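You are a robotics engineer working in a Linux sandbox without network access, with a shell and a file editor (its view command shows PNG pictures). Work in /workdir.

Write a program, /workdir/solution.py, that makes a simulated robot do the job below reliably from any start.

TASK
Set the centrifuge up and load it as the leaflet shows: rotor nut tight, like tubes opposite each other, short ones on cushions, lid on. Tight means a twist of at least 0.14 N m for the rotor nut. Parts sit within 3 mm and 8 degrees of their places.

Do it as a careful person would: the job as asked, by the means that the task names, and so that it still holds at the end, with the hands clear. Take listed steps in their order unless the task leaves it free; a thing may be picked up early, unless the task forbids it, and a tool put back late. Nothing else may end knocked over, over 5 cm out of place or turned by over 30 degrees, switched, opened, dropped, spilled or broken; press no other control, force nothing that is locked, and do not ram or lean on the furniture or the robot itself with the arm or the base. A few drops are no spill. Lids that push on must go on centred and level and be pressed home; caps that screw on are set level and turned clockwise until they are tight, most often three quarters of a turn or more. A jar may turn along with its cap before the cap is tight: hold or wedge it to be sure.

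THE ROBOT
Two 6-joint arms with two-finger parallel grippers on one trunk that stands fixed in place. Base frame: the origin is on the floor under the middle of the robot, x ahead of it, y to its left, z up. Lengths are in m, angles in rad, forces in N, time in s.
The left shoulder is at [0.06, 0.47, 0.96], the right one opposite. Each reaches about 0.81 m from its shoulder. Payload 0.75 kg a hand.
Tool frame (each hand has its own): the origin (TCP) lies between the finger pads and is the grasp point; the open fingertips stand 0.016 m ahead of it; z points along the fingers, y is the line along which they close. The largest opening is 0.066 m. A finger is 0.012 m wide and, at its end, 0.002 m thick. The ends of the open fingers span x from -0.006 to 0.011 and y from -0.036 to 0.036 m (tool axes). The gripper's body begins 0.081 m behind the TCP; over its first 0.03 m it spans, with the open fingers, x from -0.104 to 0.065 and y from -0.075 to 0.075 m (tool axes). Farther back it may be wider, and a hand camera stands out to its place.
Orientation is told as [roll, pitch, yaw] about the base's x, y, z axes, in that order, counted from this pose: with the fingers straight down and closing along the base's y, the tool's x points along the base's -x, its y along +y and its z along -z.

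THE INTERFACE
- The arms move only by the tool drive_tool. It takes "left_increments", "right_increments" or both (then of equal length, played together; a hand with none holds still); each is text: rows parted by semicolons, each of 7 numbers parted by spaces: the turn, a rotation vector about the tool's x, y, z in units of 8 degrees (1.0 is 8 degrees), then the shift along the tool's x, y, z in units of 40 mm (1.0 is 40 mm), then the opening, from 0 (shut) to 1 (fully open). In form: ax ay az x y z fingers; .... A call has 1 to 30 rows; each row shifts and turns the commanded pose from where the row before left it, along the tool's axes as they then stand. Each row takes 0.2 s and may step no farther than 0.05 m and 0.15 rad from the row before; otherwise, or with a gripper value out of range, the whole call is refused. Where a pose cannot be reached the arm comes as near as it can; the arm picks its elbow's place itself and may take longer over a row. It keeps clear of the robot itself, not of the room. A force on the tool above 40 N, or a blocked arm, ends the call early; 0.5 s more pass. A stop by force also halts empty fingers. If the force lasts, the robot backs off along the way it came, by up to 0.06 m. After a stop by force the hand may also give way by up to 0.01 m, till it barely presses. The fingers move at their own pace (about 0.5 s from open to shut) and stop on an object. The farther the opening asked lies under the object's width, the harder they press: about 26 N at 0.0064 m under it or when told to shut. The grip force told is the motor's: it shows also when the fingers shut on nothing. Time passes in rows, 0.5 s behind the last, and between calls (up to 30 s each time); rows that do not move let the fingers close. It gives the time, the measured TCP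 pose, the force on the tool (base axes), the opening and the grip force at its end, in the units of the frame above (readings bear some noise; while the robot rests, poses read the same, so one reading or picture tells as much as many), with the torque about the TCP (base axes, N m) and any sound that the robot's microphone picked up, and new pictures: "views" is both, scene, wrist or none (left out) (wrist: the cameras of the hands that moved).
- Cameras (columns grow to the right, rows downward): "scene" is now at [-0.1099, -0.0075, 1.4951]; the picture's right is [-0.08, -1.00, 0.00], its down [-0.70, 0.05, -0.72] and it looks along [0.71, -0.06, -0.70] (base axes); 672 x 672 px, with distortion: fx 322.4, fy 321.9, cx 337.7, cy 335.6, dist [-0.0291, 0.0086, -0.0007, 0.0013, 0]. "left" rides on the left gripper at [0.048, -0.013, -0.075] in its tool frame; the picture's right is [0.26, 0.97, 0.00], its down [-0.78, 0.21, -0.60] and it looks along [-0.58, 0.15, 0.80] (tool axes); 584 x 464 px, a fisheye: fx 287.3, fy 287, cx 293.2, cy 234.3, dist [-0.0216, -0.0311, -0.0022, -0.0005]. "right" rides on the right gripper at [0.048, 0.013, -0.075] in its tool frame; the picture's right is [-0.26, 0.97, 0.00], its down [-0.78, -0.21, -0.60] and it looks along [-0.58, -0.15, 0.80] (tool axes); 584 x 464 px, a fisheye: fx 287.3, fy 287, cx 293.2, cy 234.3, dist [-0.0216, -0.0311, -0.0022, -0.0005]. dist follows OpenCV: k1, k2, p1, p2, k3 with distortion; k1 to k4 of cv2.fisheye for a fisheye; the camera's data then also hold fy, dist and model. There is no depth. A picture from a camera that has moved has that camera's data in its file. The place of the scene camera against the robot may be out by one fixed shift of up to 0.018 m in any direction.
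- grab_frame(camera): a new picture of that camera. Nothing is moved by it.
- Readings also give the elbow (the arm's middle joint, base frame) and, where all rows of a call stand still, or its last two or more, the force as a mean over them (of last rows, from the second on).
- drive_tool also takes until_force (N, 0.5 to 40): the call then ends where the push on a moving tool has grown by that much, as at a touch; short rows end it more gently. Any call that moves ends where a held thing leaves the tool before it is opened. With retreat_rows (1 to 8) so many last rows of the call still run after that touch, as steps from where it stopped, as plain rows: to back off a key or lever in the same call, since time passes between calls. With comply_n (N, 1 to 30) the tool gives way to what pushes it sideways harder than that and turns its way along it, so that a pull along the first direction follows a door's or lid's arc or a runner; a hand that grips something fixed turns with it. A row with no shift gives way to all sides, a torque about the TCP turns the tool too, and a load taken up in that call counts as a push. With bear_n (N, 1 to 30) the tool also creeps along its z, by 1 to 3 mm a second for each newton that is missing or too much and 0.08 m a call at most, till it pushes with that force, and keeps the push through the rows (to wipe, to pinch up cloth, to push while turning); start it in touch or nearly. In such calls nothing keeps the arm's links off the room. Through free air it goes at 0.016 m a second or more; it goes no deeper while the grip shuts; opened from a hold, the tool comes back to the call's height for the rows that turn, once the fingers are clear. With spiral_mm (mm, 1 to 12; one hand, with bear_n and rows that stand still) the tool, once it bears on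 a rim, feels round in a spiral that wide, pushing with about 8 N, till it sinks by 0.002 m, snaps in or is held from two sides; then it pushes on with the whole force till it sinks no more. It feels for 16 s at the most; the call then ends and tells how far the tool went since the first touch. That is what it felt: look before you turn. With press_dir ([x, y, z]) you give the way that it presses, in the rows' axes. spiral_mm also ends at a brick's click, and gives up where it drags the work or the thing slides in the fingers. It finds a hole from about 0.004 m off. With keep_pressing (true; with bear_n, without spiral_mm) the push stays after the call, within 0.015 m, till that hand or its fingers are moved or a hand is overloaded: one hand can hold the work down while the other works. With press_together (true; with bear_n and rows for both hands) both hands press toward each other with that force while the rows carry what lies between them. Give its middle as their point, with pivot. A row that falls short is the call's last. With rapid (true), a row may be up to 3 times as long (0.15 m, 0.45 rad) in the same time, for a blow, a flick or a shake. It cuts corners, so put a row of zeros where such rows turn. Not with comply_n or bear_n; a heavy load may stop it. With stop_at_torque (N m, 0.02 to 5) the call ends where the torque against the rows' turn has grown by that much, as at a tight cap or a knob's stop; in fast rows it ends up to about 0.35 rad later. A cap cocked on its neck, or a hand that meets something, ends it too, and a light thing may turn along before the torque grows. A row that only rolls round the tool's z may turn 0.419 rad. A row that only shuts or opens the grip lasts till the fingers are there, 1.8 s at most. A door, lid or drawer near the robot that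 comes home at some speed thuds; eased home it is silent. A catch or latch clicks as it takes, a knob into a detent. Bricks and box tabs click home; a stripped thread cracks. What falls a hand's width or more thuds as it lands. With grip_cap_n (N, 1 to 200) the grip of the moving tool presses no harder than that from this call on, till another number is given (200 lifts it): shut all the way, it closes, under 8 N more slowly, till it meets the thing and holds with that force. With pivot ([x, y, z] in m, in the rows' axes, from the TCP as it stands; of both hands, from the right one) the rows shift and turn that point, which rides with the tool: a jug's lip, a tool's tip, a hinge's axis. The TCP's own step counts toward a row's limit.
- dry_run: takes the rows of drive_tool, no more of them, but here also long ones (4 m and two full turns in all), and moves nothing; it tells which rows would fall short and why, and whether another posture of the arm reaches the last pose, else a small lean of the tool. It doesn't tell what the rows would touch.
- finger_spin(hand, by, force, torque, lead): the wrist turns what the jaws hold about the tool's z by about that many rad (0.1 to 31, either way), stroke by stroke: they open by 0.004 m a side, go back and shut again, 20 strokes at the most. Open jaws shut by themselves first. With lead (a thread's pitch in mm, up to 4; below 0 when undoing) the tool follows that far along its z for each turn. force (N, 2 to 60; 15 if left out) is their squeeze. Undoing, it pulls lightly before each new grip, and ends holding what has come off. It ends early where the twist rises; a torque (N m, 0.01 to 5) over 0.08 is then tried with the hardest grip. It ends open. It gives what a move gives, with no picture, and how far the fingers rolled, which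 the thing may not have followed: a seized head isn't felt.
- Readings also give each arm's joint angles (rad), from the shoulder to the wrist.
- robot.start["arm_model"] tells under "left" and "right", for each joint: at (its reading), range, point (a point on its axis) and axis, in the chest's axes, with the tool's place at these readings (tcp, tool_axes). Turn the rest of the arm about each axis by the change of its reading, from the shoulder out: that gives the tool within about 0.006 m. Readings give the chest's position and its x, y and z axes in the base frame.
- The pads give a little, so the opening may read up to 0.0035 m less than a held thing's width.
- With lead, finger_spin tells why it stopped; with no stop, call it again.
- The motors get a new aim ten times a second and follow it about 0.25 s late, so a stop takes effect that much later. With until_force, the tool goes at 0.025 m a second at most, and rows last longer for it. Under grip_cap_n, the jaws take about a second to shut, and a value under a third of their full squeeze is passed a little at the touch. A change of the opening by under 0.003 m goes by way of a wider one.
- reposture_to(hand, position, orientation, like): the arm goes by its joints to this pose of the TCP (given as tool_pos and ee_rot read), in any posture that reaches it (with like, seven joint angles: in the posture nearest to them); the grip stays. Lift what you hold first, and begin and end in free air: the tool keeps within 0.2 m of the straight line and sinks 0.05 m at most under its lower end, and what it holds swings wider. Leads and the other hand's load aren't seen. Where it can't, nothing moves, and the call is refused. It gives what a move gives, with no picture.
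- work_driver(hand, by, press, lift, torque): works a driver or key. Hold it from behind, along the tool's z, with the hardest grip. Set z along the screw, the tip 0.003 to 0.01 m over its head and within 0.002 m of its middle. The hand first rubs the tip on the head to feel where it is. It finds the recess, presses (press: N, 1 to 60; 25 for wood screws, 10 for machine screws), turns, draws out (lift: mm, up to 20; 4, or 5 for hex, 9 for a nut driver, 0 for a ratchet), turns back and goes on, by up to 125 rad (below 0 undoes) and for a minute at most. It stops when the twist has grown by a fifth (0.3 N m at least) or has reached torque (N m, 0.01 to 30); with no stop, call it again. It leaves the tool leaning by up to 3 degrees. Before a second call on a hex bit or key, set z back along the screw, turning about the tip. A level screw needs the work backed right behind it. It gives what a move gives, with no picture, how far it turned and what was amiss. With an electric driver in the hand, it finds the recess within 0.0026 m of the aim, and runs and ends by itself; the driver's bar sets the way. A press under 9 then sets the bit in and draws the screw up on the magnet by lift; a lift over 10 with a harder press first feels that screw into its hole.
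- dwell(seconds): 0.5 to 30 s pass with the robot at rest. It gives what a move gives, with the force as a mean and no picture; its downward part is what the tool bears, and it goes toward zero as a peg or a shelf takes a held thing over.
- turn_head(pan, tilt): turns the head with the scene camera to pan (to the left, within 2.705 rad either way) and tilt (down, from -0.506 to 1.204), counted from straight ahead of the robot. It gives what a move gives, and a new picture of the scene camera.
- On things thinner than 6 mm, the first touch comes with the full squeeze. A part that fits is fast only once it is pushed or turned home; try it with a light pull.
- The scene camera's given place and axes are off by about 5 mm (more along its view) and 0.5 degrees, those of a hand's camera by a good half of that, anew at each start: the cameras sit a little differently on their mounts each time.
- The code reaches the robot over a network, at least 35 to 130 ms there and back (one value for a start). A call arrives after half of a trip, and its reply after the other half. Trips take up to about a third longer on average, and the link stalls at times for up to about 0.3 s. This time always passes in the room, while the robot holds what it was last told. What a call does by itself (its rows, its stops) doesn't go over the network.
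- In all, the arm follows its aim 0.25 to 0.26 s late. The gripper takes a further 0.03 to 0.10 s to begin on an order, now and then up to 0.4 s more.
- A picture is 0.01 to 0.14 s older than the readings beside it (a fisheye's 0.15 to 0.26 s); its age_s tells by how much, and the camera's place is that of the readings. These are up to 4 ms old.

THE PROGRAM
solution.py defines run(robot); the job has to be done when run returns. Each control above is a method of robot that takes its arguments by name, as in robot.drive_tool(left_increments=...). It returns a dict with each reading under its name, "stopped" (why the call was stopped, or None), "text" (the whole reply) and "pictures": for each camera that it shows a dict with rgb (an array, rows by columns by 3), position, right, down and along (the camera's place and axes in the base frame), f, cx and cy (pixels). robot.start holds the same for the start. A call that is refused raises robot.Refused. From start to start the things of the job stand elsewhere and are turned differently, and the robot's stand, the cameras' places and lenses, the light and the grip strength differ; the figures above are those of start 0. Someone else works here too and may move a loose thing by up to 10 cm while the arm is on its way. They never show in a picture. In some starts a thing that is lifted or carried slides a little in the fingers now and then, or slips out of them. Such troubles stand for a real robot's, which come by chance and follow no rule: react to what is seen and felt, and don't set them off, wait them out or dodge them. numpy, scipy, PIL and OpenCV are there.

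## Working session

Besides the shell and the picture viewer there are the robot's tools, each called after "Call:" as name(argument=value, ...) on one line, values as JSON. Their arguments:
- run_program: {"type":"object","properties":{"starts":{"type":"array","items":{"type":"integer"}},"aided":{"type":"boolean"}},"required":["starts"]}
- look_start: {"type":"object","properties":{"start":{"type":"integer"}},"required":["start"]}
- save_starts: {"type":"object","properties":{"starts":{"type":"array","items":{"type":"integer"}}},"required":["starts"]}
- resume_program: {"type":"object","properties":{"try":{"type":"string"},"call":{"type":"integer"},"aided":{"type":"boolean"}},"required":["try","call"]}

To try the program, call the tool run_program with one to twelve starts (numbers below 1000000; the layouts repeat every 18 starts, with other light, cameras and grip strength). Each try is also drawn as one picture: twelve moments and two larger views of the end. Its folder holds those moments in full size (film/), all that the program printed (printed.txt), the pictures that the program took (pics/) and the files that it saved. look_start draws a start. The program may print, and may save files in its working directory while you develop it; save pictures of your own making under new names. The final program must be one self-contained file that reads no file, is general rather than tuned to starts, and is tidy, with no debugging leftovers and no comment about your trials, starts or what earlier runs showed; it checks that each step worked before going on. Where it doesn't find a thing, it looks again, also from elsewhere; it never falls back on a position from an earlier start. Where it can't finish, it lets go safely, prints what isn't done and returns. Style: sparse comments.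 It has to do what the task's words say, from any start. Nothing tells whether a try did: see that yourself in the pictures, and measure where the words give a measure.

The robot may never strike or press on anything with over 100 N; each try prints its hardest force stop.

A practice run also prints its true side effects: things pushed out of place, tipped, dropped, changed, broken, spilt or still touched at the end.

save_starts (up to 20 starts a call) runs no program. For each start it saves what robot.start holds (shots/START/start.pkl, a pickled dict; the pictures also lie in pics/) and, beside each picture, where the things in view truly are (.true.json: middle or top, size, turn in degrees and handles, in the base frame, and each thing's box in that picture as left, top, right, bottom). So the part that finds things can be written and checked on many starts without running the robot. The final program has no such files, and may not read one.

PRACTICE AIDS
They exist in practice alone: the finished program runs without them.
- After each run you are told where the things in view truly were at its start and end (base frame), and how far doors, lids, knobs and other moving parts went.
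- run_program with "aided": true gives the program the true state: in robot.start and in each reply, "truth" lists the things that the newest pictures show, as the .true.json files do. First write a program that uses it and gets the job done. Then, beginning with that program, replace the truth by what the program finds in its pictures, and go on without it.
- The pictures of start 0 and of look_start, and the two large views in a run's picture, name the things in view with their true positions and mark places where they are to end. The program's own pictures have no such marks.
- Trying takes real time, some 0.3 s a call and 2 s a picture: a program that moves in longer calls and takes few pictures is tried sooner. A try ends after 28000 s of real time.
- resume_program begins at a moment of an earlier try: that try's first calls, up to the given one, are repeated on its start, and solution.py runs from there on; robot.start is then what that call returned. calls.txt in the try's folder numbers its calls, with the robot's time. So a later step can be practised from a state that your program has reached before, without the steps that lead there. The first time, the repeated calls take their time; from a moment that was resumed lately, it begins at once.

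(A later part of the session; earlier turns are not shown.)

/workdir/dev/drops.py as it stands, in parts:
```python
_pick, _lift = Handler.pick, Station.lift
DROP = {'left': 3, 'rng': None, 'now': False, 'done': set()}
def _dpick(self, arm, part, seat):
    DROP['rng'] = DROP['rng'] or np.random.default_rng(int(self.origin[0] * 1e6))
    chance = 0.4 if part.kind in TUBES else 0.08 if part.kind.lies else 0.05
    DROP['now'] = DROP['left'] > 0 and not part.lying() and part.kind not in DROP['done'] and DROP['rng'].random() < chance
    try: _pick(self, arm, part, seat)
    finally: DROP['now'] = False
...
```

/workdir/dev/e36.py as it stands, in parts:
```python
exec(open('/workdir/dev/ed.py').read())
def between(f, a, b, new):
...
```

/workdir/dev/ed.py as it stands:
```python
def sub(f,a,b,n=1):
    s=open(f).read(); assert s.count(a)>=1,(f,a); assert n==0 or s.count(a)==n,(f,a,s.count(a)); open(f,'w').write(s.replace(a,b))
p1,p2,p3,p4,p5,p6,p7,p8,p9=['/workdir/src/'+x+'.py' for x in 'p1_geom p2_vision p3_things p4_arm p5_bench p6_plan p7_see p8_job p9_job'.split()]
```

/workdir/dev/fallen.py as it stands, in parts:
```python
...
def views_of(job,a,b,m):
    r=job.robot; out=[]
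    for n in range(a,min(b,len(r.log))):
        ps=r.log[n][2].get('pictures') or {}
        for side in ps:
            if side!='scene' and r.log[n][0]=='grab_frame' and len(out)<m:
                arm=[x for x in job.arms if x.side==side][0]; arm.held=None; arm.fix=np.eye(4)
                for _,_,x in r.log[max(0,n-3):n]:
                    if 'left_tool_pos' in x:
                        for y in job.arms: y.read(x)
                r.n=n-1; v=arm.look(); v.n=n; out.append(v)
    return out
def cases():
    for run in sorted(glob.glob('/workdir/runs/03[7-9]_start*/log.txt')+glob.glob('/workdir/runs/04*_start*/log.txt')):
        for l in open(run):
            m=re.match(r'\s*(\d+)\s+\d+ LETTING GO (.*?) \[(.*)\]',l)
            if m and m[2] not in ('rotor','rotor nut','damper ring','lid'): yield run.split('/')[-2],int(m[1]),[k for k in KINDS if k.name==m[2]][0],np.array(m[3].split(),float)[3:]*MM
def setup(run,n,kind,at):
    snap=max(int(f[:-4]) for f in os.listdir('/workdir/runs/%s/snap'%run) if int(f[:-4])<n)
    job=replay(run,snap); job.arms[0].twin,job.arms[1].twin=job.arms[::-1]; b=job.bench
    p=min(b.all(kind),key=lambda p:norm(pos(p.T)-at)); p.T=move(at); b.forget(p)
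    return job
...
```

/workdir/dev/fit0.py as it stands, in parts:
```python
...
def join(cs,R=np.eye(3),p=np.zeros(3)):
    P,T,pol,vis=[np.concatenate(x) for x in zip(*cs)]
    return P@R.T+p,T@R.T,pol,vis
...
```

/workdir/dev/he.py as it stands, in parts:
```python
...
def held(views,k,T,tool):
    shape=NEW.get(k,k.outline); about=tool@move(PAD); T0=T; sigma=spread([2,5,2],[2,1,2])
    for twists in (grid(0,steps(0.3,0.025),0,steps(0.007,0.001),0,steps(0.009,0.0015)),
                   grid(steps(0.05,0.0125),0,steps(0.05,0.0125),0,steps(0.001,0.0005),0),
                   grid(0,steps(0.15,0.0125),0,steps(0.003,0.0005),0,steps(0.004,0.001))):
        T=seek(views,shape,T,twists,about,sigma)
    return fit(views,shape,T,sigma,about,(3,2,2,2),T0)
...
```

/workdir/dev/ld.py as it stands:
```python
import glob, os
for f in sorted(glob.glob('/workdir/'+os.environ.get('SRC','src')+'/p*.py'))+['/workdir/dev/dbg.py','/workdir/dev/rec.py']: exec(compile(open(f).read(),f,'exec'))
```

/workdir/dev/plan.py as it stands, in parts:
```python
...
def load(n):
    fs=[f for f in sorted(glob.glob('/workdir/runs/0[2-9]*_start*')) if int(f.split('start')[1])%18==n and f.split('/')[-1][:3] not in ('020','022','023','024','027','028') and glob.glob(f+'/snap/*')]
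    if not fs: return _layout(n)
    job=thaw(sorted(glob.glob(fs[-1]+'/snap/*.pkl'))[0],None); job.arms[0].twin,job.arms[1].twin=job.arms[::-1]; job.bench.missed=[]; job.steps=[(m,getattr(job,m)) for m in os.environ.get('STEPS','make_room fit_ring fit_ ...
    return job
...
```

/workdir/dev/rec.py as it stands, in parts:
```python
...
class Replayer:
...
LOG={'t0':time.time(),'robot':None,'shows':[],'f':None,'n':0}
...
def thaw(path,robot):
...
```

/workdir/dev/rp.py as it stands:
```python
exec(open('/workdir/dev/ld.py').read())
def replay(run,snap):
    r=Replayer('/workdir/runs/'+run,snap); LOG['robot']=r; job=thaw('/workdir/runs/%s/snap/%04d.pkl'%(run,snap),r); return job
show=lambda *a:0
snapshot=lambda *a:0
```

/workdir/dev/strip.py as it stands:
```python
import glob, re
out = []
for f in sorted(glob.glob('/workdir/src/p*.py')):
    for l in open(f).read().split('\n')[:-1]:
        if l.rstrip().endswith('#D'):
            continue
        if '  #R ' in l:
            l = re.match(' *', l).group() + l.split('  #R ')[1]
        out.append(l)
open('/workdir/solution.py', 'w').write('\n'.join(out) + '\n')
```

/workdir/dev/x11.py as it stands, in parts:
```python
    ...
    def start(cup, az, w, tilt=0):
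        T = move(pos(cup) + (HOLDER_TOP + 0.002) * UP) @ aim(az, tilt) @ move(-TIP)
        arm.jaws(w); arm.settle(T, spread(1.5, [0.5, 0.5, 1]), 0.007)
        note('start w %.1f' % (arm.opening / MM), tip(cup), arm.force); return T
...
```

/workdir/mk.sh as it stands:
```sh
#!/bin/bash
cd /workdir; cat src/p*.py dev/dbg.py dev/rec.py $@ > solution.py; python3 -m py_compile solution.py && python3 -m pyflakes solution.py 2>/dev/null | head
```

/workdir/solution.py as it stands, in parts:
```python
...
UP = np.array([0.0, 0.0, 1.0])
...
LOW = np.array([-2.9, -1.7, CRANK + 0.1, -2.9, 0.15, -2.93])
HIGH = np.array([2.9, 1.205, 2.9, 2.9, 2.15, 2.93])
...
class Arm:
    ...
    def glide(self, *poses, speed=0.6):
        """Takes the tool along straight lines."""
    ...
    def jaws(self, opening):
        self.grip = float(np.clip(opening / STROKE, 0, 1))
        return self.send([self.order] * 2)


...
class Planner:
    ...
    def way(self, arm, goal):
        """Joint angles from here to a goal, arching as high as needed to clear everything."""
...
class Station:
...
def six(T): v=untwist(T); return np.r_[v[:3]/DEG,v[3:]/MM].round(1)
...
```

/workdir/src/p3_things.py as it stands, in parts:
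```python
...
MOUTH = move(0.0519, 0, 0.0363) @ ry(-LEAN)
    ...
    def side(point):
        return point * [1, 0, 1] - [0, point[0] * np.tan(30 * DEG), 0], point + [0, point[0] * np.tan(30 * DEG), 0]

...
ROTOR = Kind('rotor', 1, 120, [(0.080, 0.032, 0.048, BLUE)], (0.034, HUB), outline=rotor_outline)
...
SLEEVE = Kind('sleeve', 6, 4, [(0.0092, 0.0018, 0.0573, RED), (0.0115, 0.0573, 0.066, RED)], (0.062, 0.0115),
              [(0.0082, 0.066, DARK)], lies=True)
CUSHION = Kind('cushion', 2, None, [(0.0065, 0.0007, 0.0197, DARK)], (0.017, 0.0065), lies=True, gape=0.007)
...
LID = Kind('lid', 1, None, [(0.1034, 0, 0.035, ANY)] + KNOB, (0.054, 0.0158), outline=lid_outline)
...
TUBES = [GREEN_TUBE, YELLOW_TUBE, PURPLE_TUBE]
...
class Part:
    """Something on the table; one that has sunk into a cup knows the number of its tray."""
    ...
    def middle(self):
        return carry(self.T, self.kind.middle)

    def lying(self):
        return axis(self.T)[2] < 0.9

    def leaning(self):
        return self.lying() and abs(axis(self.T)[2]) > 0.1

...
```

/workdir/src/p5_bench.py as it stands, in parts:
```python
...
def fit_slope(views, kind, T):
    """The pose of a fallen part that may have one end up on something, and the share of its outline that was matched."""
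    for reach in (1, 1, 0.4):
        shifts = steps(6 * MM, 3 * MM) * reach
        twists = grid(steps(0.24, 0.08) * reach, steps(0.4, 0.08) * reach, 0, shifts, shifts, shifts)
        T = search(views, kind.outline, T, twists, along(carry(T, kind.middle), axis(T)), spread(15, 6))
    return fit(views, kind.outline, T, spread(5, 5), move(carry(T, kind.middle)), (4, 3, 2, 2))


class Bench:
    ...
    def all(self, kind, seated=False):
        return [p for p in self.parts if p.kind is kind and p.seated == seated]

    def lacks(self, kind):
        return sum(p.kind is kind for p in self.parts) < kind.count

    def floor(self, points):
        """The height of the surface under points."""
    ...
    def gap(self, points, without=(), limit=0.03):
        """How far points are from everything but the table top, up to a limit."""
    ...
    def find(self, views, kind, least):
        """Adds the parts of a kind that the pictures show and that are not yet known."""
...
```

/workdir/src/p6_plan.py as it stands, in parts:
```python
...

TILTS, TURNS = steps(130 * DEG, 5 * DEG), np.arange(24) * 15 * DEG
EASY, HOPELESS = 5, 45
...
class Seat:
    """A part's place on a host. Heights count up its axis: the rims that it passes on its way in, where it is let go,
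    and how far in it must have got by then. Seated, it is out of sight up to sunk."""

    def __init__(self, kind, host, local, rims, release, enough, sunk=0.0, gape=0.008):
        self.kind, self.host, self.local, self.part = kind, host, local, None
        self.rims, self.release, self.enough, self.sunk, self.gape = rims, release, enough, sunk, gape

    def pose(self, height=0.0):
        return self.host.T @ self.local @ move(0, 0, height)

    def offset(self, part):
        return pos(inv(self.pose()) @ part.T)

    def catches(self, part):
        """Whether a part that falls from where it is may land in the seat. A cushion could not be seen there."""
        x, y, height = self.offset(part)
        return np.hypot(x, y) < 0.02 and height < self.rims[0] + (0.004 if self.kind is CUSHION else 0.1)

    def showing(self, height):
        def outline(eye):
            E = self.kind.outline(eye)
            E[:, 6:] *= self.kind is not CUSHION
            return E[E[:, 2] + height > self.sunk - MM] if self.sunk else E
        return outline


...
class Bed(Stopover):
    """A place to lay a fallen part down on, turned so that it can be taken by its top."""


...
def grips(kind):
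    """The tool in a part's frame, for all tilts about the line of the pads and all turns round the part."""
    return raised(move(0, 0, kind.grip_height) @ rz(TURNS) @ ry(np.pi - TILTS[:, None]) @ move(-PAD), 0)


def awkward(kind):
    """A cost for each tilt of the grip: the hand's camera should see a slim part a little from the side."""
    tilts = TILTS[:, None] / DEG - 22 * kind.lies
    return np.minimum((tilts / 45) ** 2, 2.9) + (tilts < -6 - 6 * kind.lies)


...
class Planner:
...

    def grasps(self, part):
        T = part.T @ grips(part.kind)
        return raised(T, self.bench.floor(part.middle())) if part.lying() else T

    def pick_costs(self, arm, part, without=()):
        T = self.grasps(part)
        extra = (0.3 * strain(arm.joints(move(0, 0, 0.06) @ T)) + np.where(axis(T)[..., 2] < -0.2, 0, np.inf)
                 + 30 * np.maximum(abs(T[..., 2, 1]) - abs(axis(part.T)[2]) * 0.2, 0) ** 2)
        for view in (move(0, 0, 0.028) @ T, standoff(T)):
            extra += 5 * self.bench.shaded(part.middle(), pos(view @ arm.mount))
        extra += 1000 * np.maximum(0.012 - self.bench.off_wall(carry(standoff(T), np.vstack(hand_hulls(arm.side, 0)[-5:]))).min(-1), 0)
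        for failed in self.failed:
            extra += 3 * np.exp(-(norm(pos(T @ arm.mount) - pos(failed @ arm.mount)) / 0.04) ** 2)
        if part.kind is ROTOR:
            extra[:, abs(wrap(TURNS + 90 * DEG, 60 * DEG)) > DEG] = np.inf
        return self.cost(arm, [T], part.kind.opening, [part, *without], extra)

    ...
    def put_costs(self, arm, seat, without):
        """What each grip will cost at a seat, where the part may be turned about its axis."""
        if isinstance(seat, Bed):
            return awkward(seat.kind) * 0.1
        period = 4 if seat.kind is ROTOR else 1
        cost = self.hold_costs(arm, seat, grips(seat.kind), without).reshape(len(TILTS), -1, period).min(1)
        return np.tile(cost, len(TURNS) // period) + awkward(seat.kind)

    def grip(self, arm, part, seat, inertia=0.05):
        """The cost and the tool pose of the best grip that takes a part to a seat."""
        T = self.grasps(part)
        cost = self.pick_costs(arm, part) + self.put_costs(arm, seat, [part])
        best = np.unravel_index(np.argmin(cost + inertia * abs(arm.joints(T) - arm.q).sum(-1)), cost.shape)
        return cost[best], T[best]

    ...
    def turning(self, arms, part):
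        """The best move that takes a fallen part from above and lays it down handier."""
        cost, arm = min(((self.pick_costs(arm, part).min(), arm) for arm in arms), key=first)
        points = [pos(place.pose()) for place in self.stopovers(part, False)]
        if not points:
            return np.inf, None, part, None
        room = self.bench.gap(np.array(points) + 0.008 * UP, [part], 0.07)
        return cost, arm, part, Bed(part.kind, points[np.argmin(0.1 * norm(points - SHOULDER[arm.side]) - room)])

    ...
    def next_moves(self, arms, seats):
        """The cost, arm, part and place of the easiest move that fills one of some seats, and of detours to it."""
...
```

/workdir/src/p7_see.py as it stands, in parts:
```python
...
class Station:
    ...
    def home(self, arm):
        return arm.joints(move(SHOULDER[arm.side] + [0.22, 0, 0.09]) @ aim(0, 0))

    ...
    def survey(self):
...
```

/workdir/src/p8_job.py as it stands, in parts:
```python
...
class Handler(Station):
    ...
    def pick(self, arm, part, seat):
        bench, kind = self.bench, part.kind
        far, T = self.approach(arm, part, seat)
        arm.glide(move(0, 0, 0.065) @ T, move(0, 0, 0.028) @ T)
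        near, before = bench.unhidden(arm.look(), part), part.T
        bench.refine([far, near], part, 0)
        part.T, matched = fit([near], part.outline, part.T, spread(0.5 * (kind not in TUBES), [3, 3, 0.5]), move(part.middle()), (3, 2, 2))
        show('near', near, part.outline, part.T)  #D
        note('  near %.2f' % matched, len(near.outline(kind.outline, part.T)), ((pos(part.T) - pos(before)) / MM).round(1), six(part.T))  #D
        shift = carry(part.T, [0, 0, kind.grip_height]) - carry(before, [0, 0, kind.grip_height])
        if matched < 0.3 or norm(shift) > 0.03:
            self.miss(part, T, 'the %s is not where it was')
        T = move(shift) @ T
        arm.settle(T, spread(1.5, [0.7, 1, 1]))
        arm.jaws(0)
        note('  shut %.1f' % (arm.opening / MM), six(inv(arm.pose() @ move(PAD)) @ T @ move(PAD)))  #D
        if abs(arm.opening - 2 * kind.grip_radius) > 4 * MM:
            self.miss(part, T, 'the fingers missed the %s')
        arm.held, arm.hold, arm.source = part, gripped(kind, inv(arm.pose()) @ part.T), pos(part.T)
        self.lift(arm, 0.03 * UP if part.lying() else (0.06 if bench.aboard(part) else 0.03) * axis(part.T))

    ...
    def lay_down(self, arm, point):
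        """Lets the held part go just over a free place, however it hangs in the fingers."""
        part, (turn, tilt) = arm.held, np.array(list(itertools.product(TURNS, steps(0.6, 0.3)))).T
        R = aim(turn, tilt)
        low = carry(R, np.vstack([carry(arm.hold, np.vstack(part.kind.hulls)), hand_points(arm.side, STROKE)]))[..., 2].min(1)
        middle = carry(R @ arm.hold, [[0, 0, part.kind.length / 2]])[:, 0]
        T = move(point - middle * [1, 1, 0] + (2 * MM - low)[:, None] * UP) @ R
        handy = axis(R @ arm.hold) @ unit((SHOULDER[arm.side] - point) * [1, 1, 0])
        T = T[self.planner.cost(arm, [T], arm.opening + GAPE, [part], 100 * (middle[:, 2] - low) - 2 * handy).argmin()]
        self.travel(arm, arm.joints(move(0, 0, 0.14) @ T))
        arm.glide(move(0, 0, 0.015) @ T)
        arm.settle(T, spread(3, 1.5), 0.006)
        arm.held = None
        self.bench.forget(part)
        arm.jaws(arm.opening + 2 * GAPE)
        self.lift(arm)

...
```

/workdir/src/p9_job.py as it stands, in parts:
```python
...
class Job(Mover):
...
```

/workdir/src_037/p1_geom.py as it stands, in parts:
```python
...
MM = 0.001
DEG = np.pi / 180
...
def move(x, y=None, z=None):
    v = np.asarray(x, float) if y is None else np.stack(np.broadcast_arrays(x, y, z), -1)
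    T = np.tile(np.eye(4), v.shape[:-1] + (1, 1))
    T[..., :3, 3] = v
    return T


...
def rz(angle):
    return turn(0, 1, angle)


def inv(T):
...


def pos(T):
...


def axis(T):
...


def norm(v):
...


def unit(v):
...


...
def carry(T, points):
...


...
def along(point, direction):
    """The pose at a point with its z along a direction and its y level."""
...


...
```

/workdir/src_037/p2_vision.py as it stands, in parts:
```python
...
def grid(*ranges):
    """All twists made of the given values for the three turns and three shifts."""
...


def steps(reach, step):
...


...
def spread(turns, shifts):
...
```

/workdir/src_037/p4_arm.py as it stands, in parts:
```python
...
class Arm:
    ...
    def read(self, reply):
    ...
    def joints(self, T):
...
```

```bash
cd /workdir; cat > /tmp/e.py <<'E'
exec(open('/workdir/dev/ed.py').read())
sub(p5,'''spread(15, 6))
    return fit''','''spread(40, 8))
    return fit''')
sub(p5,'grid(steps(0.24, 0.08) * reach, steps(0.4, 0.08) * reach, 0, shifts, shifts, shifts)','grid(steps(0.32, 0.08) * reach, steps(0.32, 0.08) * reach, 0, shifts, shifts, shifts)')
sub(p3,'self.lying() and abs(axis(self.T)[2]) > 0.1','self.lying() and axis(self.T)[2] > 0.1')
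sub(p6,'steps(130 * DEG, 5 * DEG)','steps(155 * DEG, 5 * DEG)')
sub(p8,'itertools.product(TURNS, steps(0.6, 0.3))','itertools.product(TURNS, steps(1.2, 0.15))')
E
python3 /tmp/e.py; V=1 python3 dev/fallen.py 72: 73: 87: 86: 84:584| grep -v found; grep -n "TILTS" src/*.py | cut -c1-170
```

```text
start72 602 cushion [607, 609, 611, 619] k2 n1 mid [429. 406. 746.] yaw 58 pitch 0 [1.44 0.99] 0.2s
690    1   slope 0.52 0.59 [-107.8   31.9  110.1  603.3 -234.2  755.6]
start72 679 yellow tube [684, 686, 688, 690] k2 n1 mid [ 540. -194.  757.] yaw 148 pitch 1 [0.86 0.59] 1.4s
start72 759 green tube [764, 767, 769, 771] k2 n1 mid [ 750. -371.  748.] yaw -10 pitch -0 [0.65 0.62] 0.1s
971    3   slope 0.75 0.74 [   2.5   99.1   -1.2  591.7 -480.8  757.6]
start73 952 green tube [957, 959, 961, 971] k2 n1 mid [ 645. -483.  750.] yaw -6 pitch 0 [1.24 0.75] 1.1s
977    4   slope 0.45 0.48 [ -72.5    5.6  155.4  563.  -385.3  743.2]
start73 966 purple tube [971, 973, 975, 977] k2 n1 mid [ 506. -376.  791.] yaw 171 pitch 40 [1.   0.48] 1.5s
602    6   slope 0.68 0.66 [ -40.3   80.9   41.6  592.4 -306.   737.7]
start84 584 yellow tube [589, 591, 593, 602] k2 n1 mid [ 633. -249.  747.] yaw 51 pitch -0 [1.35 0.68] 1.3s
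595    7   slope 0.68 0.81 [ -12.2   97.5   10.2  573.3 -274.1  753.1]
start86 578 purple tube [583, 585, 587, 595] k2 n1 mid [ 645. -256.  743.] yaw 14 pitch -8 [1.31 0.81] 1.4s
640    9   slope 0.59 0.68 [   7.2  104.3   -5.7  553.4 -314.5  767.4]
start86 623 yellow tube [628, 630, 632, 640] k2 n1 mid [ 626. -325.  748.] yaw -7 pitch -0 [1.31 0.59] 1.3s
679   10   slope 0.68 0.70 [ 103.6   25.8 -117.5  669.8 -141.7  740.2]
start86 668 green tube [673, 675, 677, 679] k2 n1 mid [ 622. -167.  747.] yaw -153 pitch 0 [1.18 0.68] 1.2s
563   12   slope 0.41 0.68 [-80.9   8.9 149.2 598.5 236.5 743.4]
start87 552 sleeve [557, 559, 561, 563] k2 n1 mid [571. 242. 762.] yaw 168 pitch 33 [0.7  0.68] 1.4s
src/p6_plan.py:5:TILTS, TURNS = steps(155 * DEG, 5 * DEG), np.arange(24) * 15 * DEG
src/p6_plan.py:60:    return raised(move(0, 0, kind.grip_height) @ rz(TURNS) @ ry(np.pi - TILTS[:, None]) @ move(-PAD), 0)
src/p6_plan.py:65:    tilts = TILTS[:, None] / DEG - 22 * kind.lies
src/p6_plan.py:130:        cost = self.hold_costs(arm, seat, grips(seat.kind), without).reshape(len(TILTS), -1, period).min(1)
src/p6_plan.py:204:        costs = [min((self.pick_costs(arm, Part(CUSHION, T), [cushion]) + awkward(CUSHION))[abs(TILTS) < 1.1].min() for arm in arms) for T in ends]
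src/p6_plan.py:291:        holds = (HOLDERS[:, None, None] @ grips(HOLDER)[abs(TILTS) < 0.7]).reshape(-1, 4, 4)
```

```bash
cd /workdir; cat > dev/fallen2.py <<'E'
# offline: planner walk for each dropped part, from the pose found
__name__='x'; exec(open('/workdir/dev/fallen.py').read())
class Stop(BaseException): pass
def desc(p): a=axis(p.T); return '%s y%.0f p%.0f'%((p.middle()*1e3).round(),np.degrees(np.arctan2(a[1],a[0])),np.degrees(np.arcsin(np.clip(a[2],-1,1))))
def walk(job,p,seats):
    b=job.bench; out=[]
    for a in job.arms: a.q=job.home(a); a.held=None; a.fix=np.eye(4)
    for _ in range(5):
        opts=job.planner.next_moves(job.arms,seats); c,a,q,seat=min(opts,key=first)
        if c>HOPELESS: out.append('HOPELESS %s'%[round(float(o[0]),1) for o in opts]); break
        c2,T=job.planner.grip(a,q,seat); a.hold=inv(T)@q.T; tilt=np.degrees(np.arctan2(-axis(a.hold)[0],-axis(a.hold)[2]))
        out.append('%s %s %s%.1f/%.0f e%.2f'%(type(seat).__name__,q.kind.name[:3],a.side[0],c,tilt,a.joints(T)[2]))
        if isinstance(seat,Bed):
            a.held=q; a.opening=0.016; got=[]
            job.travel=lambda *x:0; a.glide=lambda *x,**k:0
            def settle(T,*x): got.append(T); raise Stop
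            a.settle=settle
            try: job.lay_down(a,pos(seat.pose()))
            except Stop: pass
            q.T=got[0]@a.hold; a.held=None; out.append('-> %s e%.2f'%(desc(q),a.joints(got[0])[2]))
            d=unit(axis(q.T)*[1,1,0]); m=carry(q.T,[0,0,q.kind.length/2]); m[2]=b.floor(m)+q.kind.radius; q.T=along(m,d)@move(0,0,-q.kind.length/2)
        else:
            q.T=seat.pose()
            if not isinstance(seat,Stopover): break
    return out
def seats_for(job,kind):
    b=job.bench; rotor=b.all(ROTOR,True)[0]
    if kind is SLEEVE:
        S=[Seat(SLEEVE, rotor, hole, (0.058,), 0.008, 0.03, 0.058) for hole in rz(np.arange(6) * 60 * DEG) @ MOUTH @ move(0, 0, -0.058)]
    else: S=[Seat(k, sleeve, move(0, 0, 0.085 - k.length), (k.length - 0.019,), 0.008, k.length - 0.044, k.length - 0.019) for k, sleeve in zip(TUBES * 2, job.sleeves) if k is kind]
    return [s for s in S if not any(norm(s.offset(x))<0.012 for x in b.all(kind,True))][-1:]
if len(sys.argv)>1 and sys.argv[1]=='rand':
    rng=np.random.default_rng(int(sys.argv[2])); C=[c for c in cases() if c[2] is not CUSHION]
    for _ in range(int(sys.argv[3])):
        run,n,kind,at=C[rng.integers(len(C))]; job=setup(run,n,kind,at); b=job.bench; b.parts=[q for q in b.parts if q.seated or q.kind is LID]
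        while True:
            m=at+[*rng.normal(0,0.06,2),0]; m[2]=b.floor(m)+kind.radius; a=rng.uniform(0,7); p=Part(kind,along(m,[np.cos(a),np.sin(a),0])@move(0,0,-kind.length/2))
            if b.gap(carry(p.T,np.linspace([0,0,0.004],[0,0,kind.length-0.004],9))).min()>kind.radius*0.8 and m[2]<0.76: break
        b.parts.append(p); print(run[-7:],kind.name[:3],desc(p),end=' '); print(walk(job,p,seats_for(job,kind)),flush=True)
    sys.exit()
for run,n,kind,at in cases():
    if kind is CUSHION or sys.argv[1:] and not any(o in '%s:%d'%(run,n) for o in sys.argv[1:]): continue
    job=setup(run,n,kind,at); b=job.bench; vs=views_of(job,n+3,n+40,4); before=list(b.parts)
    for k in range(2,len(vs)+1):
        if b.lacks(kind): b.find(vs[:k],kind,0.5)
    new=[p for p in b.parts if p not in before]
    if not new: continue
    p=new[0]; b.parts=[q for q in b.parts if q.seated or q is p or q.kind is LID]
    print(run[-7:],n,kind.name,desc(p),end=' '); print(walk(job,p,seats_for(job,kind)),flush=True)
E
python3 dev/fallen2.py
```

```text
start72 679 yellow tube [ 540. -194.  757.] y148 p1 ['Stopover lid r32.4/0 e1.70', 'Bed yel r32.8/-120 e0.79', '-> [ 360. -357.  758.] y-165 p4 e1.70', 'Seat yel r3.6/55 e2.67']
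start72 759 green tube [ 750. -371.  748.] y-10 p-0 ['Bed gre r10.3/135 e0.93', '-> [ 395. -512.  750.] y135 p-2 e1.62', 'Seat gre r0.6/45 e2.50']
start73 952 green tube [ 645. -483.  750.] y-6 p0 ['Seat gre r6.2/90 e0.61']
start73 966 purple tube [ 506. -376.  791.] y171 p40 ['Seat pur r0.5/30 e1.95']
start75 344 sleeve [653.  83. 750.] y-48 p0 ['Bed sle l40.9/140 e0.82', '-> [374. 365. 752.] y-150 p2 e1.73', 'Stopover sle l4.2/60 e2.45', 'Seat sle r0.1/20 e1.48']
start78 589 yellow tube [ 612. -157.  750.] y-25 p-0 ['Seat yel r6.0/95 e0.78']
start78 636 green tube [ 529. -366.  745.] y26 p-0 ['Seat gre r1.6/70 e1.02']
start78 666 purple tube [ 731. -241.  748.] y51 p0 ['Bed pur r12.8/135 e0.89', '-> [ 297. -362.  750.] y135 p-2 e2.15', 'Seat pur r4.5/-65 e2.52']
start80 691 purple tube [ 551. -253.  817.] y-51 p90 ['Seat pur r0.2/10 e1.34']
start82 562 yellow tube [ 519. -381.  751.] y-95 p0 ['Seat yel r3.1/60 e1.66']
start82 607 green tube [ 789. -345.  745.] y36 p-0 ['HOPELESS [inf, inf, inf, inf]']
start82 651 purple tube [ 537. -424.  753.] y-87 p0 ['Seat pur r11.4/45 e1.16']
start84 584 yellow tube [ 633. -249.  747.] y51 p-0 ['Bed yel r9.2/120 e1.20', '-> [ 309. -500.  750.] y120 p-4 e2.26', 'Seat yel r0.9/50 e2.64']
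start86 578 purple tube [ 645. -256.  743.] y14 p-8 ['Bed pur r10.1/115 e0.91', '-> [ 325. -486.  750.] y135 p1 e2.16', 'Seat pur r1.7/60 e2.67']
start86 623 yellow tube [ 626. -325.  748.] y-7 p-0 ['Bed yel r9.1/110 e1.26', '-> [ 325. -486.  750.] y135 p-3 e2.26', 'Stopover yel r4.7/60 e2.67', 'Seat yel r0.2/10 e1.66']
start86 668 green tube [ 622. -167.  747.] y-153 p0 ['Seat gre r6.1/60 e1.21']
start87 552 sleeve [571. 242. 762.] y168 p33 ['Seat sle l3.7/-45 e1.42']
```

```bash
cd /workdir; cat > /tmp/e.py <<'E'
exec(open('/workdir/dev/ed.py').read())
sub(p6,'''    and how far in it must have got by then. Seated, it is out of sight up to sunk."""

''','''    and how far in it must have got by then. Seated, it is out of sight up to sunk."""

    lower_grip = 0.0

''')
sub(p6,'''    """A place to lay a fallen part down on, turned so that it can be taken by its top."""
''','''    """A place to lay a fallen part down on, turned so that it can be taken by its top. Any grip along it will do."""

    def __init__(self, kind, point, lower_grip):
        super().__init__(kind, point)
        self.lower_grip = lower_grip
''')
sub(p6,'''    def grasps(self, part):
        T = part.T @ grips(part.kind)
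''','''    def grasps(self, part, lower=0.0):
        T = part.T @ move(0, 0, -lower) @ grips(part.kind)
''')
sub(p6,'''    def pick_costs(self, arm, part, without=()):
        T = self.grasps(part)
''','''    def pick_costs(self, arm, part, without=(), lower=0.0):
        T = self.grasps(part, lower)
''')
sub(p6,'''        T = self.grasps(part)
        cost = self.pick_costs(arm, part) + self.put_costs(arm, seat, [part])''','''        T = self.grasps(part, seat.lower_grip)
        cost = self.pick_costs(arm, part, lower=seat.lower_grip) + self.put_costs(arm, seat, [part])''')
sub(p6,'''        cost, arm = min(((self.pick_costs(arm, part).min(), arm) for arm in arms), key=first)
''','''        cost, arm, lower = min((((self.pick_costs(arm, part, lower=lower) + 0.1 * awkward(part.kind)).min() + 5 * lower, arm, lower)
                                for arm in arms for lower in np.arange(0, part.kind.grip_height - 0.008, 0.022)), key=first)
''')
sub(p6,'''SHOULDER[arm.side]) - room)])''','''SHOULDER[arm.side]) - room)], lower)''')
sub(p8,'''        shift = carry(part.T, [0, 0, kind.grip_height]) - carry(before, [0, 0, kind.grip_height])
''','''        point = [0, 0, kind.grip_height - seat.lower_grip]
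        shift = carry(part.T, point) - carry(before, point)
''')
sub(p8,'''2 * kind.grip_radius) > 4 * MM:''','''2 * kind.grip_radius) > (7.5 if seat.lower_grip else 4) * MM:''')
E
python3 /tmp/e.py; sed -i "s/a.joints(T)\[2\]))$/a.joints(T)[2])+(' low%.0f'%(seat.lower_grip*1e3))*isinstance(seat,Bed))/" dev/fallen2.py; python3 dev/fallen2.py; grep -n "dropped" -A8 src/p4_arm.py | head -60
```

```text
start72 679 yellow tube [ 540. -194.  757.] y148 p1 ['Bed yel r12.3/105 e0.94 low44', '-> [ 388. -505.  751.] y135 p2 e1.84', 'Seat yel r0.6/45 e2.52']
start72 759 green tube [ 750. -371.  748.] y-10 p-0 ['Bed gre r9.9/125 e1.06 low44', '-> [ 395. -512.  750.] y135 p-1 e1.54', 'Seat gre r0.6/45 e2.50']
start73 952 green tube [ 645. -483.  750.] y-6 p0 ['Seat gre r6.2/90 e0.61']
start73 966 purple tube [ 506. -376.  791.] y171 p40 ['Seat pur r0.5/30 e1.95']
start75 344 sleeve [653.  83. 750.] y-48 p0 ['Bed sle l11.1/-125 e0.84 low44', '-> [374. 366. 754.] y165 p-1 e1.57', 'Stopover sle l7.0/70 e2.54', 'Seat sle r0.1/20 e1.48']
start78 589 yellow tube [ 612. -157.  750.] y-25 p-0 ['Seat yel r6.0/95 e0.78']
start78 636 green tube [ 529. -366.  745.] y26 p-0 ['Seat gre r1.6/70 e1.02']
start78 666 purple tube [ 731. -241.  748.] y51 p0 ['Bed pur r10.3/135 e1.09 low66', '-> [ 297. -362.  750.] y135 p-2 e1.95', 'Seat pur r4.5/-65 e2.52']
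start80 691 purple tube [ 551. -253.  817.] y-51 p90 ['Seat pur r0.2/10 e1.34']
start82 562 yellow tube [ 519. -381.  751.] y-95 p0 ['Seat yel r3.1/60 e1.66']
start82 607 green tube [ 789. -345.  745.] y36 p-0 ['Bed gre r11.9/140 e0.86 low44', '-> [ 319. -505.  751.] y120 p-7 e1.88', 'Seat gre r0.6/45 e2.60']
start82 651 purple tube [ 537. -424.  753.] y-87 p0 ['Seat pur r11.4/45 e1.16']
start84 584 yellow tube [ 633. -249.  747.] y51 p-0 ['Bed yel r9.5/120 e1.20 low0', '-> [ 309. -500.  750.] y120 p-4 e2.26', 'Seat yel r0.9/50 e2.64']
start86 578 purple tube [ 645. -256.  743.] y14 p-8 ['Bed pur r9.5/120 e1.22 low22', '-> [ 332. -481.  754.] y120 p4 e2.05', 'Seat pur r0.8/50 e2.53']
start86 623 yellow tube [ 626. -325.  748.] y-7 p-0 ['Bed yel r9.4/110 e1.26 low0', '-> [ 325. -486.  750.] y135 p-3 e2.26', 'Stopover yel r4.7/60 e2.67', 'Seat yel r0.2/10 e1.66']
start86 668 green tube [ 622. -167.  747.] y-153 p0 ['Seat gre r6.1/60 e1.21']
start87 552 sleeve [571. 242. 762.] y168 p33 ['Seat sle l3.7/-45 e1.42']
102:    def dropped(self):
103-        return self.held is not None and self.opening < self.held.kind.grip_radius
104-
105-    def carry_on(self, stopped):
106-        """Takes up the commands again after a stop, and checks that the fingers still hold their part."""
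107-        if stopped:
108-            for arm in (self, self.twin):
109-                arm.reposture(arm.q)
110:        if self.dropped():
111-            raise Trouble('the %s slipped out of the fingers' % self.held.kind.name)
112-        return stopped
113-
114-    def drive(self, rows, **options):
115-        """Plays rows of turns and shifts. Returns why the arm stopped early, or None."""
116-        text = '; '.join(' '.join('%.6f' % v for v in (*row / np.repeat([8 * DEG, 0.04], 3), self.grip)) for row in rows)
117-        reply = self.call('drive_tool', **{self.side + '_increments': text}, **options)
118-        stopped = reply['stopped'] or ('out of reach' if 'out of reach' in reply['text'] else None)
```

```bash
cd /workdir; (python3 dev/fallen2.py rand 1 35 > /tmp/a1.txt 2>&1 &); python3 dev/fallen2.py rand 2 35 > /tmp/a2.txt 2>&1; sleep 5; cat /tmp/a1.txt /tmp/a2.txt | tr -d "'" | python3 -c "
import sys,re
L=sys.stdin.read().strip().split('\n'); bad=[l for l in L if 'HOPE' in l or not l.split(',')[-1].split('[')[-1].strip().startswith('Seat') or max(map(float,re.findall(r' [lr](\d+\.\d)/',l)),default=0)>14]
print(len(L),len(bad)); print('\n'.join(bad))"
```

```text
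65 8
start86 gre [ 644. -100.  748.] y-151 p0 [Seat gre r25.4/60 e0.74]
start73 pur [ 551. -375.  752.] y-41 p0 [Bed pur r15.1/65 e0.87 low44, -> [ 315. -588.  750.] y120 p-1 e2.51, Seat pur r1.2/45 e2.68]
start72 yel [ 662. -202.  748.] y111 p0 [Bed yel r18.6/95 e1.02 low66, -> [ 388. -505.  753.] y135 p4 e1.86, Seat yel r0.6/45 e2.52]
start86 pur [ 533. -216.  752.] y98 p0 [Bed pur r15.6/-75 e1.41 low22, -> [ 317. -501.  756.] y165 p6 e2.48, Seat pur r7.9/-60 e2.74]
start75 sle [693. 144. 752.] y-96 p0 [Bed sle l40.2/-95 e0.96 low44, -> [374. 366. 753.] y165 p4 e1.98, Stopover sle l7.0/70 e2.54, Seat sle r0.1/20 e1.48]
start86 pur [ 708. -285.  748.] y-51 p0 [Bed pur r14.3/-105 e0.64 low44, -> [ 316. -510.  751.] y-180 p2 e2.03, Seat pur r9.1/-60 e2.82]
start84 yel [ 526. -206.  752.] y6 p0 [Bed yel r14.5/70 e1.06 low44, -> [ 297. -545.  752.] y-150 p3 e2.54, Seat yel r4.5/-85 e2.52]
start86 gre [648. -87. 748.] y11 p0 [HOPELESS [inf, inf, inf, 46.3]]
```

```bash
cd /workdir; cat > dev/surv.py <<'E'
exec(open('/workdir/dev/rp.py').read())
note=lambda *a:0
for run in sys.argv[1:]:
    old=thaw(sorted(glob.glob('/workdir/runs/%s/snap/*.pkl'%run))[0],None).bench.parts
    r=Replayer('/workdir/runs/'+run,0); LOG['robot']=r; job=Job(r); t0=time.time()
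    try: job.survey()
    except Done as e: print(run,'diverged',e); continue
    new=job.bench.parts; d=[min([(norm(p.middle()-q.middle())) for q in new if q.kind is p.kind]+[9]) for p in old]
    print(run,len(old),len(new),'max diff %.1f mm'%(max(d)*1e3),[(p.kind.name,p.middle().round(3)) for p,x in zip(old,d) if x>0.003],[(q.kind.name,q.middle().round(3)) for q in new if min(norm(p.middle()-q.middle()) for p in old)>0.003],'%.0fs'%(time.time()-t0),flush=True)
E
(python3 dev/surv.py 037_start72 037_start73 037_start75 037_start76 037_start78 037_start80 037_start82 037_start84 037_start86 > /tmp/a1.txt 2>&1 &); python3 dev/surv.py 037_start87 036_start207 036_start208 036_start74 036_start77 036_start79 036_start83 036_start85 036_start107; sleep 10; cat /tmp/a1.txt
```

```text
037_start87 18 18 max diff 2.1 mm [] [] 21s
036_start207 18 18 max diff 1.5 mm [] [] 24s
036_start208 18 18 max diff 0.3 mm [] [] 19s
036_start74 18 18 max diff 0.3 mm [] [] 21s
036_start77 18 18 max diff 0.5 mm [] [] 22s
036_start79 18 18 max diff 1.8 mm [] [] 18s
036_start83 18 18 max diff 0.7 mm [] [] 23s
036_start85 18 18 max diff 0.3 mm [] [] 26s
036_start107 diverged (31, 'drive_tool')
037_start72 18 18 max diff 0.9 mm [] [] 20s
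037_start73 18 18 max diff 0.6 mm [] [] 25s
037_start75 18 18 max diff 0.4 mm [] [] 20s
037_start76 18 18 max diff 0.4 mm [] [] 21s
037_start78 18 18 max diff 0.6 mm [] [] 20s
037_start80 17 17 max diff 0.3 mm [] [] 20s
037_start82 18 18 max diff 4.3 mm [('sleeve', array([0.65, 0.32, 0.77]))] [('sleeve', array([0.65, 0.32, 0.77]))] 21s
037_start84 18 18 max diff 0.5 mm [] [] 23s
037_start86 18 18 max diff 0.6 mm [] [] 18s
```

```bash
cd /workdir; for f in $(grep -l "slipped out" runs/0[2-3][0-6]*_start*/log.txt runs/02[7-9]*/log.txt | sort -u); do echo "== $f"; grep -n -B2 -A3 "slipped out" $f | cut -c1-170 | head -14; done 2>/dev/null | head -150; grep -l "slipped out" runs/035*/printed.txt
```

```text
== runs/029_start24/log.txt
640-658 1965    lower [-0.7 -0.2 -0.3  0.8 -2.3 54.9] [ 3.8 -0.7  7.2] 7
641-660 2033 TEXT left stopped in row 1 (left hand): the held thing left the tool; the commanded pose is now the measured one ['the left tool went since the first touch: 
642:662 2034 TROUBLE the sleeve slipped out of the fingers
643-680 2074 hunted sleeve 9 [-103.8   49.1   91.9  436.2   20.4  842.8] (np.float64(1.1891773793437894), np.float64(0.37142857142857144))
644-680 2081 options sleeve [0.44 0.02 0.84] [(np.float64(31.9), 'l', 'sleeve', [0.356, 0.031, 0.778]), (np.float64(34.9), 'l', 'sleeve', [0.35, 0.38, 0.744]), (inf, None
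645-682 2092 far sleeve left 0.45 0.56 92 [-115.6   47.9   88.8  434.3   25.8  847.9] [-1.9  5.3  5.1]
== runs/031_start58/log.txt
81-105  445 place rotor 0.1 [ 0.81  0.71  0.99  0.01  1.36 -0.17]
82-106  449 TEXT left stopped in row 10 (left hand): the held thing left the tool; the commanded pose is now the measured one ['heard: thud', 'stopped in row 10 (left han
83:108  451 TROUBLE the rotor slipped out of the fingers
84-110  456 hunted rotor 1 [  0.   -0.4  -8.6 466.1 323.  744.4] (np.float64(0.9373701154217995), np.float64(0.8872727272727273))
85-110  456 options rotor [0.47 0.32 0.74] [(np.float64(0.1), 'l', 'rotor', [0.439, 0.071, 0.792])]
86-112  463 far rotor left 0.87 0.91 278 [ -0.1   0.   -8.5 466.  322.4 744.2] [-0.1 -0.5 -0.1]
== runs/033_start82/log.txt
106-124  401     up [-0.8 -2.1 34.8] [1.5 0. ]
107-125  402 TEXT left stopped (left hand): the held thing left the tool; the commanded pose is now the measured one ['stopped (left hand): the held thing left the tool; 
108:127  404 TROUBLE the rotor slipped out of the fingers
109-191  584 STOPPED Traceback (most recent call last):
110-  File "solution.py", line 2316, in run
111-    stage()
== runs/033_start85/log.txt
927-897 2641   shut 30.7 [0.1 0.2 0.1 0.1 0.9 1.3]
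928-898 2644 TEXT right stopped in row 9 (right hand): the held thing left the tool; the commanded pose is now the measured one ['stops so far: 1', 'stopped in row 9 (rig
929:900 2646 TROUBLE the lid slipped out of the fingers
930-902 2651 found lid 1 [   0.7    0.4   -0.   410.5 -319.1  742. ] [0.99 0.76]
931-902 2652 options lid [ 0.41 -0.32  0.74] [(np.float64(0.1), 'r', 'lid', [0.441, -0.057, 0.833])]
932-904 2659 far lid right 0.75 0.99 158 [   0.1    0.4   -0.1  411.3 -319.4  742.5] [ 0.8 -0.3  0.5]
== runs/034_start107/log.txt
70-104  354   shut 22.1 [ 0.1  0.1  0.3 -1.3 -0.8 -0.7]
71-105  359 place sleeve 0.2 [ 0.39  0.77  1.46 -0.8   1.46  2.3 ]
72:107  372 TROUBLE the sleeve slipped out of the fingers
73-109  378 found sleeve 1 [  65.8   71.4  -65.8  530.1 -434.3  751.5] [0.62 0.92]
74-109  379 options clear [(np.float64(4.0), 'l', 'rotor nut', [0.529, 0.596, 0.74])]
75-111  386 far rotor nut left 0.93 0.97 87 [  0.1   0.6   0.  659.8  64.  740. ] [ 0.6 -0.4 -0.7]
== runs/036_start74/log.txt
916-866 2097   shut 29.2 [-0.2 -0.  -0.2 -0.8  0.5 -1.4]
917-867 2102 TEXT left stopped in row 5 (left hand): the held thing left the tool; the commanded pose is now the measured one ['stopped in row 5 (left hand): the held thi
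918:869 2104 TROUBLE the lid slipped out of the fingers
919-871 2109 found lid 1 [  1.8   0.   -0.1 453.8  60.8 828. ] [0.91 0.55]
920-871 2109 options lid [0.45 0.06 0.83] [(np.float64(0.2), 'l', 'lid', [0.453, 0.057, 0.833])]
921-873 2115 far lid left 0.54 0.98 161 [ -2.2  -2.7   0.1 458.   53.4 830.9] [ 4.2 -7.4  2.9]
runs/035_start209/printed.txt
```

```bash
cd /workdir; python3 - <<'E'
import pickle
old=[]
for s in (72,73,75,82,84,87):
    _,_,r=pickle.load(open('/workdir/runs/037_start%d/calls.pkl'%s,'rb')); old.append([round(float(x),4) for x in list(r['left_tool_pos'])+list(r['right_tool_pos'])])
s=open('/workdir/dev/drops.py').read()
s=s.replace("    DROP['now'] = DROP['left'] > 0 and","""    if min(norm(np.r_[self.robot.start['left_tool_pos'], self.robot.start['right_tool_pos']] - np.array(OLD))) > 0.0003:
        chance = 0.22 if part.kind in TUBES else 0.1 if part.kind.lies else 0.08
        DROP['later'] = DROP['left'] > 1 and not part.lying() and part.kind not in DROP['done'] and DROP['rng'].random() < chance
        return _pick(self, arm, part, seat)
    DROP['now'] = DROP['left'] > 0 and""")
s+='''OLD = %r
_travel = Station.travel
def _dtravel(self, arm, goal, opening=None):
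    if DROP.get('later') and arm.held:
        DROP['later'] = False; DROP['left'] -= 1; DROP['done'].add(arm.held.kind)
        path = self.planner.way(arm, np.clip(goal, LOW, HIGH))
        _travel(self, arm, path[int(DROP['rng'].uniform(0, 0.7) * len(path))])
        note('LETTING GO', arm.held.kind.name, six(arm.held.T)); print('(test: letting go of the %%s)' %% arm.held.kind.name)
        arm.jaws(arm.opening + 0.02); arm.glide(move(0.05 * UP) @ arm.pose()); arm.jaws(0)
    return _travel(self, arm, goal, opening)
Station.travel = _dtravel
'''%old
open('/workdir/dev/drops.py','w').write(s); print(old)
E
sed -i 's/^LIMIT = .*/LIMIT = 3400/' dev/rec.py; cp -r src src_038; python3 dev/strip.py && python3 -m py_compile solution.py && python3 dev/und.py solution.py; python3 dev/unused.py solution.py; cp solution.py dev/final_038.py; ./mk.sh dev/drops.py; python3 -m py_compile solution.py; python3 dev/und.py solution.py; python3 dev/plan.py 0 9 2>&1 | cut -c1-600
```

```text
[[0.3551, 0.6828, 1.0338, 0.3109, -0.1697, 1.0981], [0.3428, 0.0889, 1.0297, 0.3315, -0.2556, 1.1011], [0.2899, 0.0149, 1.0498, 0.3268, -0.2612, 1.0618], [0.3357, 0.1122, 1.0132, 0.4256, -0.2476, 1.0157], [0.3307, 0.1276, 0.9927, 0.3983, -0.2913, 1.0643], [0.3316, 0.7136, 1.076, 0.3221, -0.147, 1.0261]]
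unused local finger_outline 437 {'eye'}
unused local label_outline 488 {'eye'}
unused local leaflet_outline 516 {'eye'}
unused local tray_outline 569 {'eye'}
unused local catches 1131 {'part'}
longest lines [(142, 1042), (142, 1546), (144, 2354), (145, 1273), (145, 1990), (147, 1296), (147, 2114), (152, 1058)] lines 2389
L0 dam:l4.3/-30/e0.85,0.85 cus:l1.1/10/e2.38,0.94 cus:l4.5/55/e1.78,1.27 12s
L9 ([damp, roto], 54, 0,0:112.9 -20,0:75.9 -38,0:26.3 -54,0:11.9, ->, array([-53.94,   0.  ,   0.  ])) slidel4.6 slider3.4 rot:r0.9/25/e0.90,1.45>[ 0.61 -0.62] dam:r4.5/45/e0.79,1.75>[ 0.41 -0.62] slidel5.0 slider2.7 cus:l0.2/10/e1.94,1.03>[ 0.32 -0.05] cus:r0.8/10/e1.55,1.62 cus:l4.4/60/e1.44,1.05 23s
```

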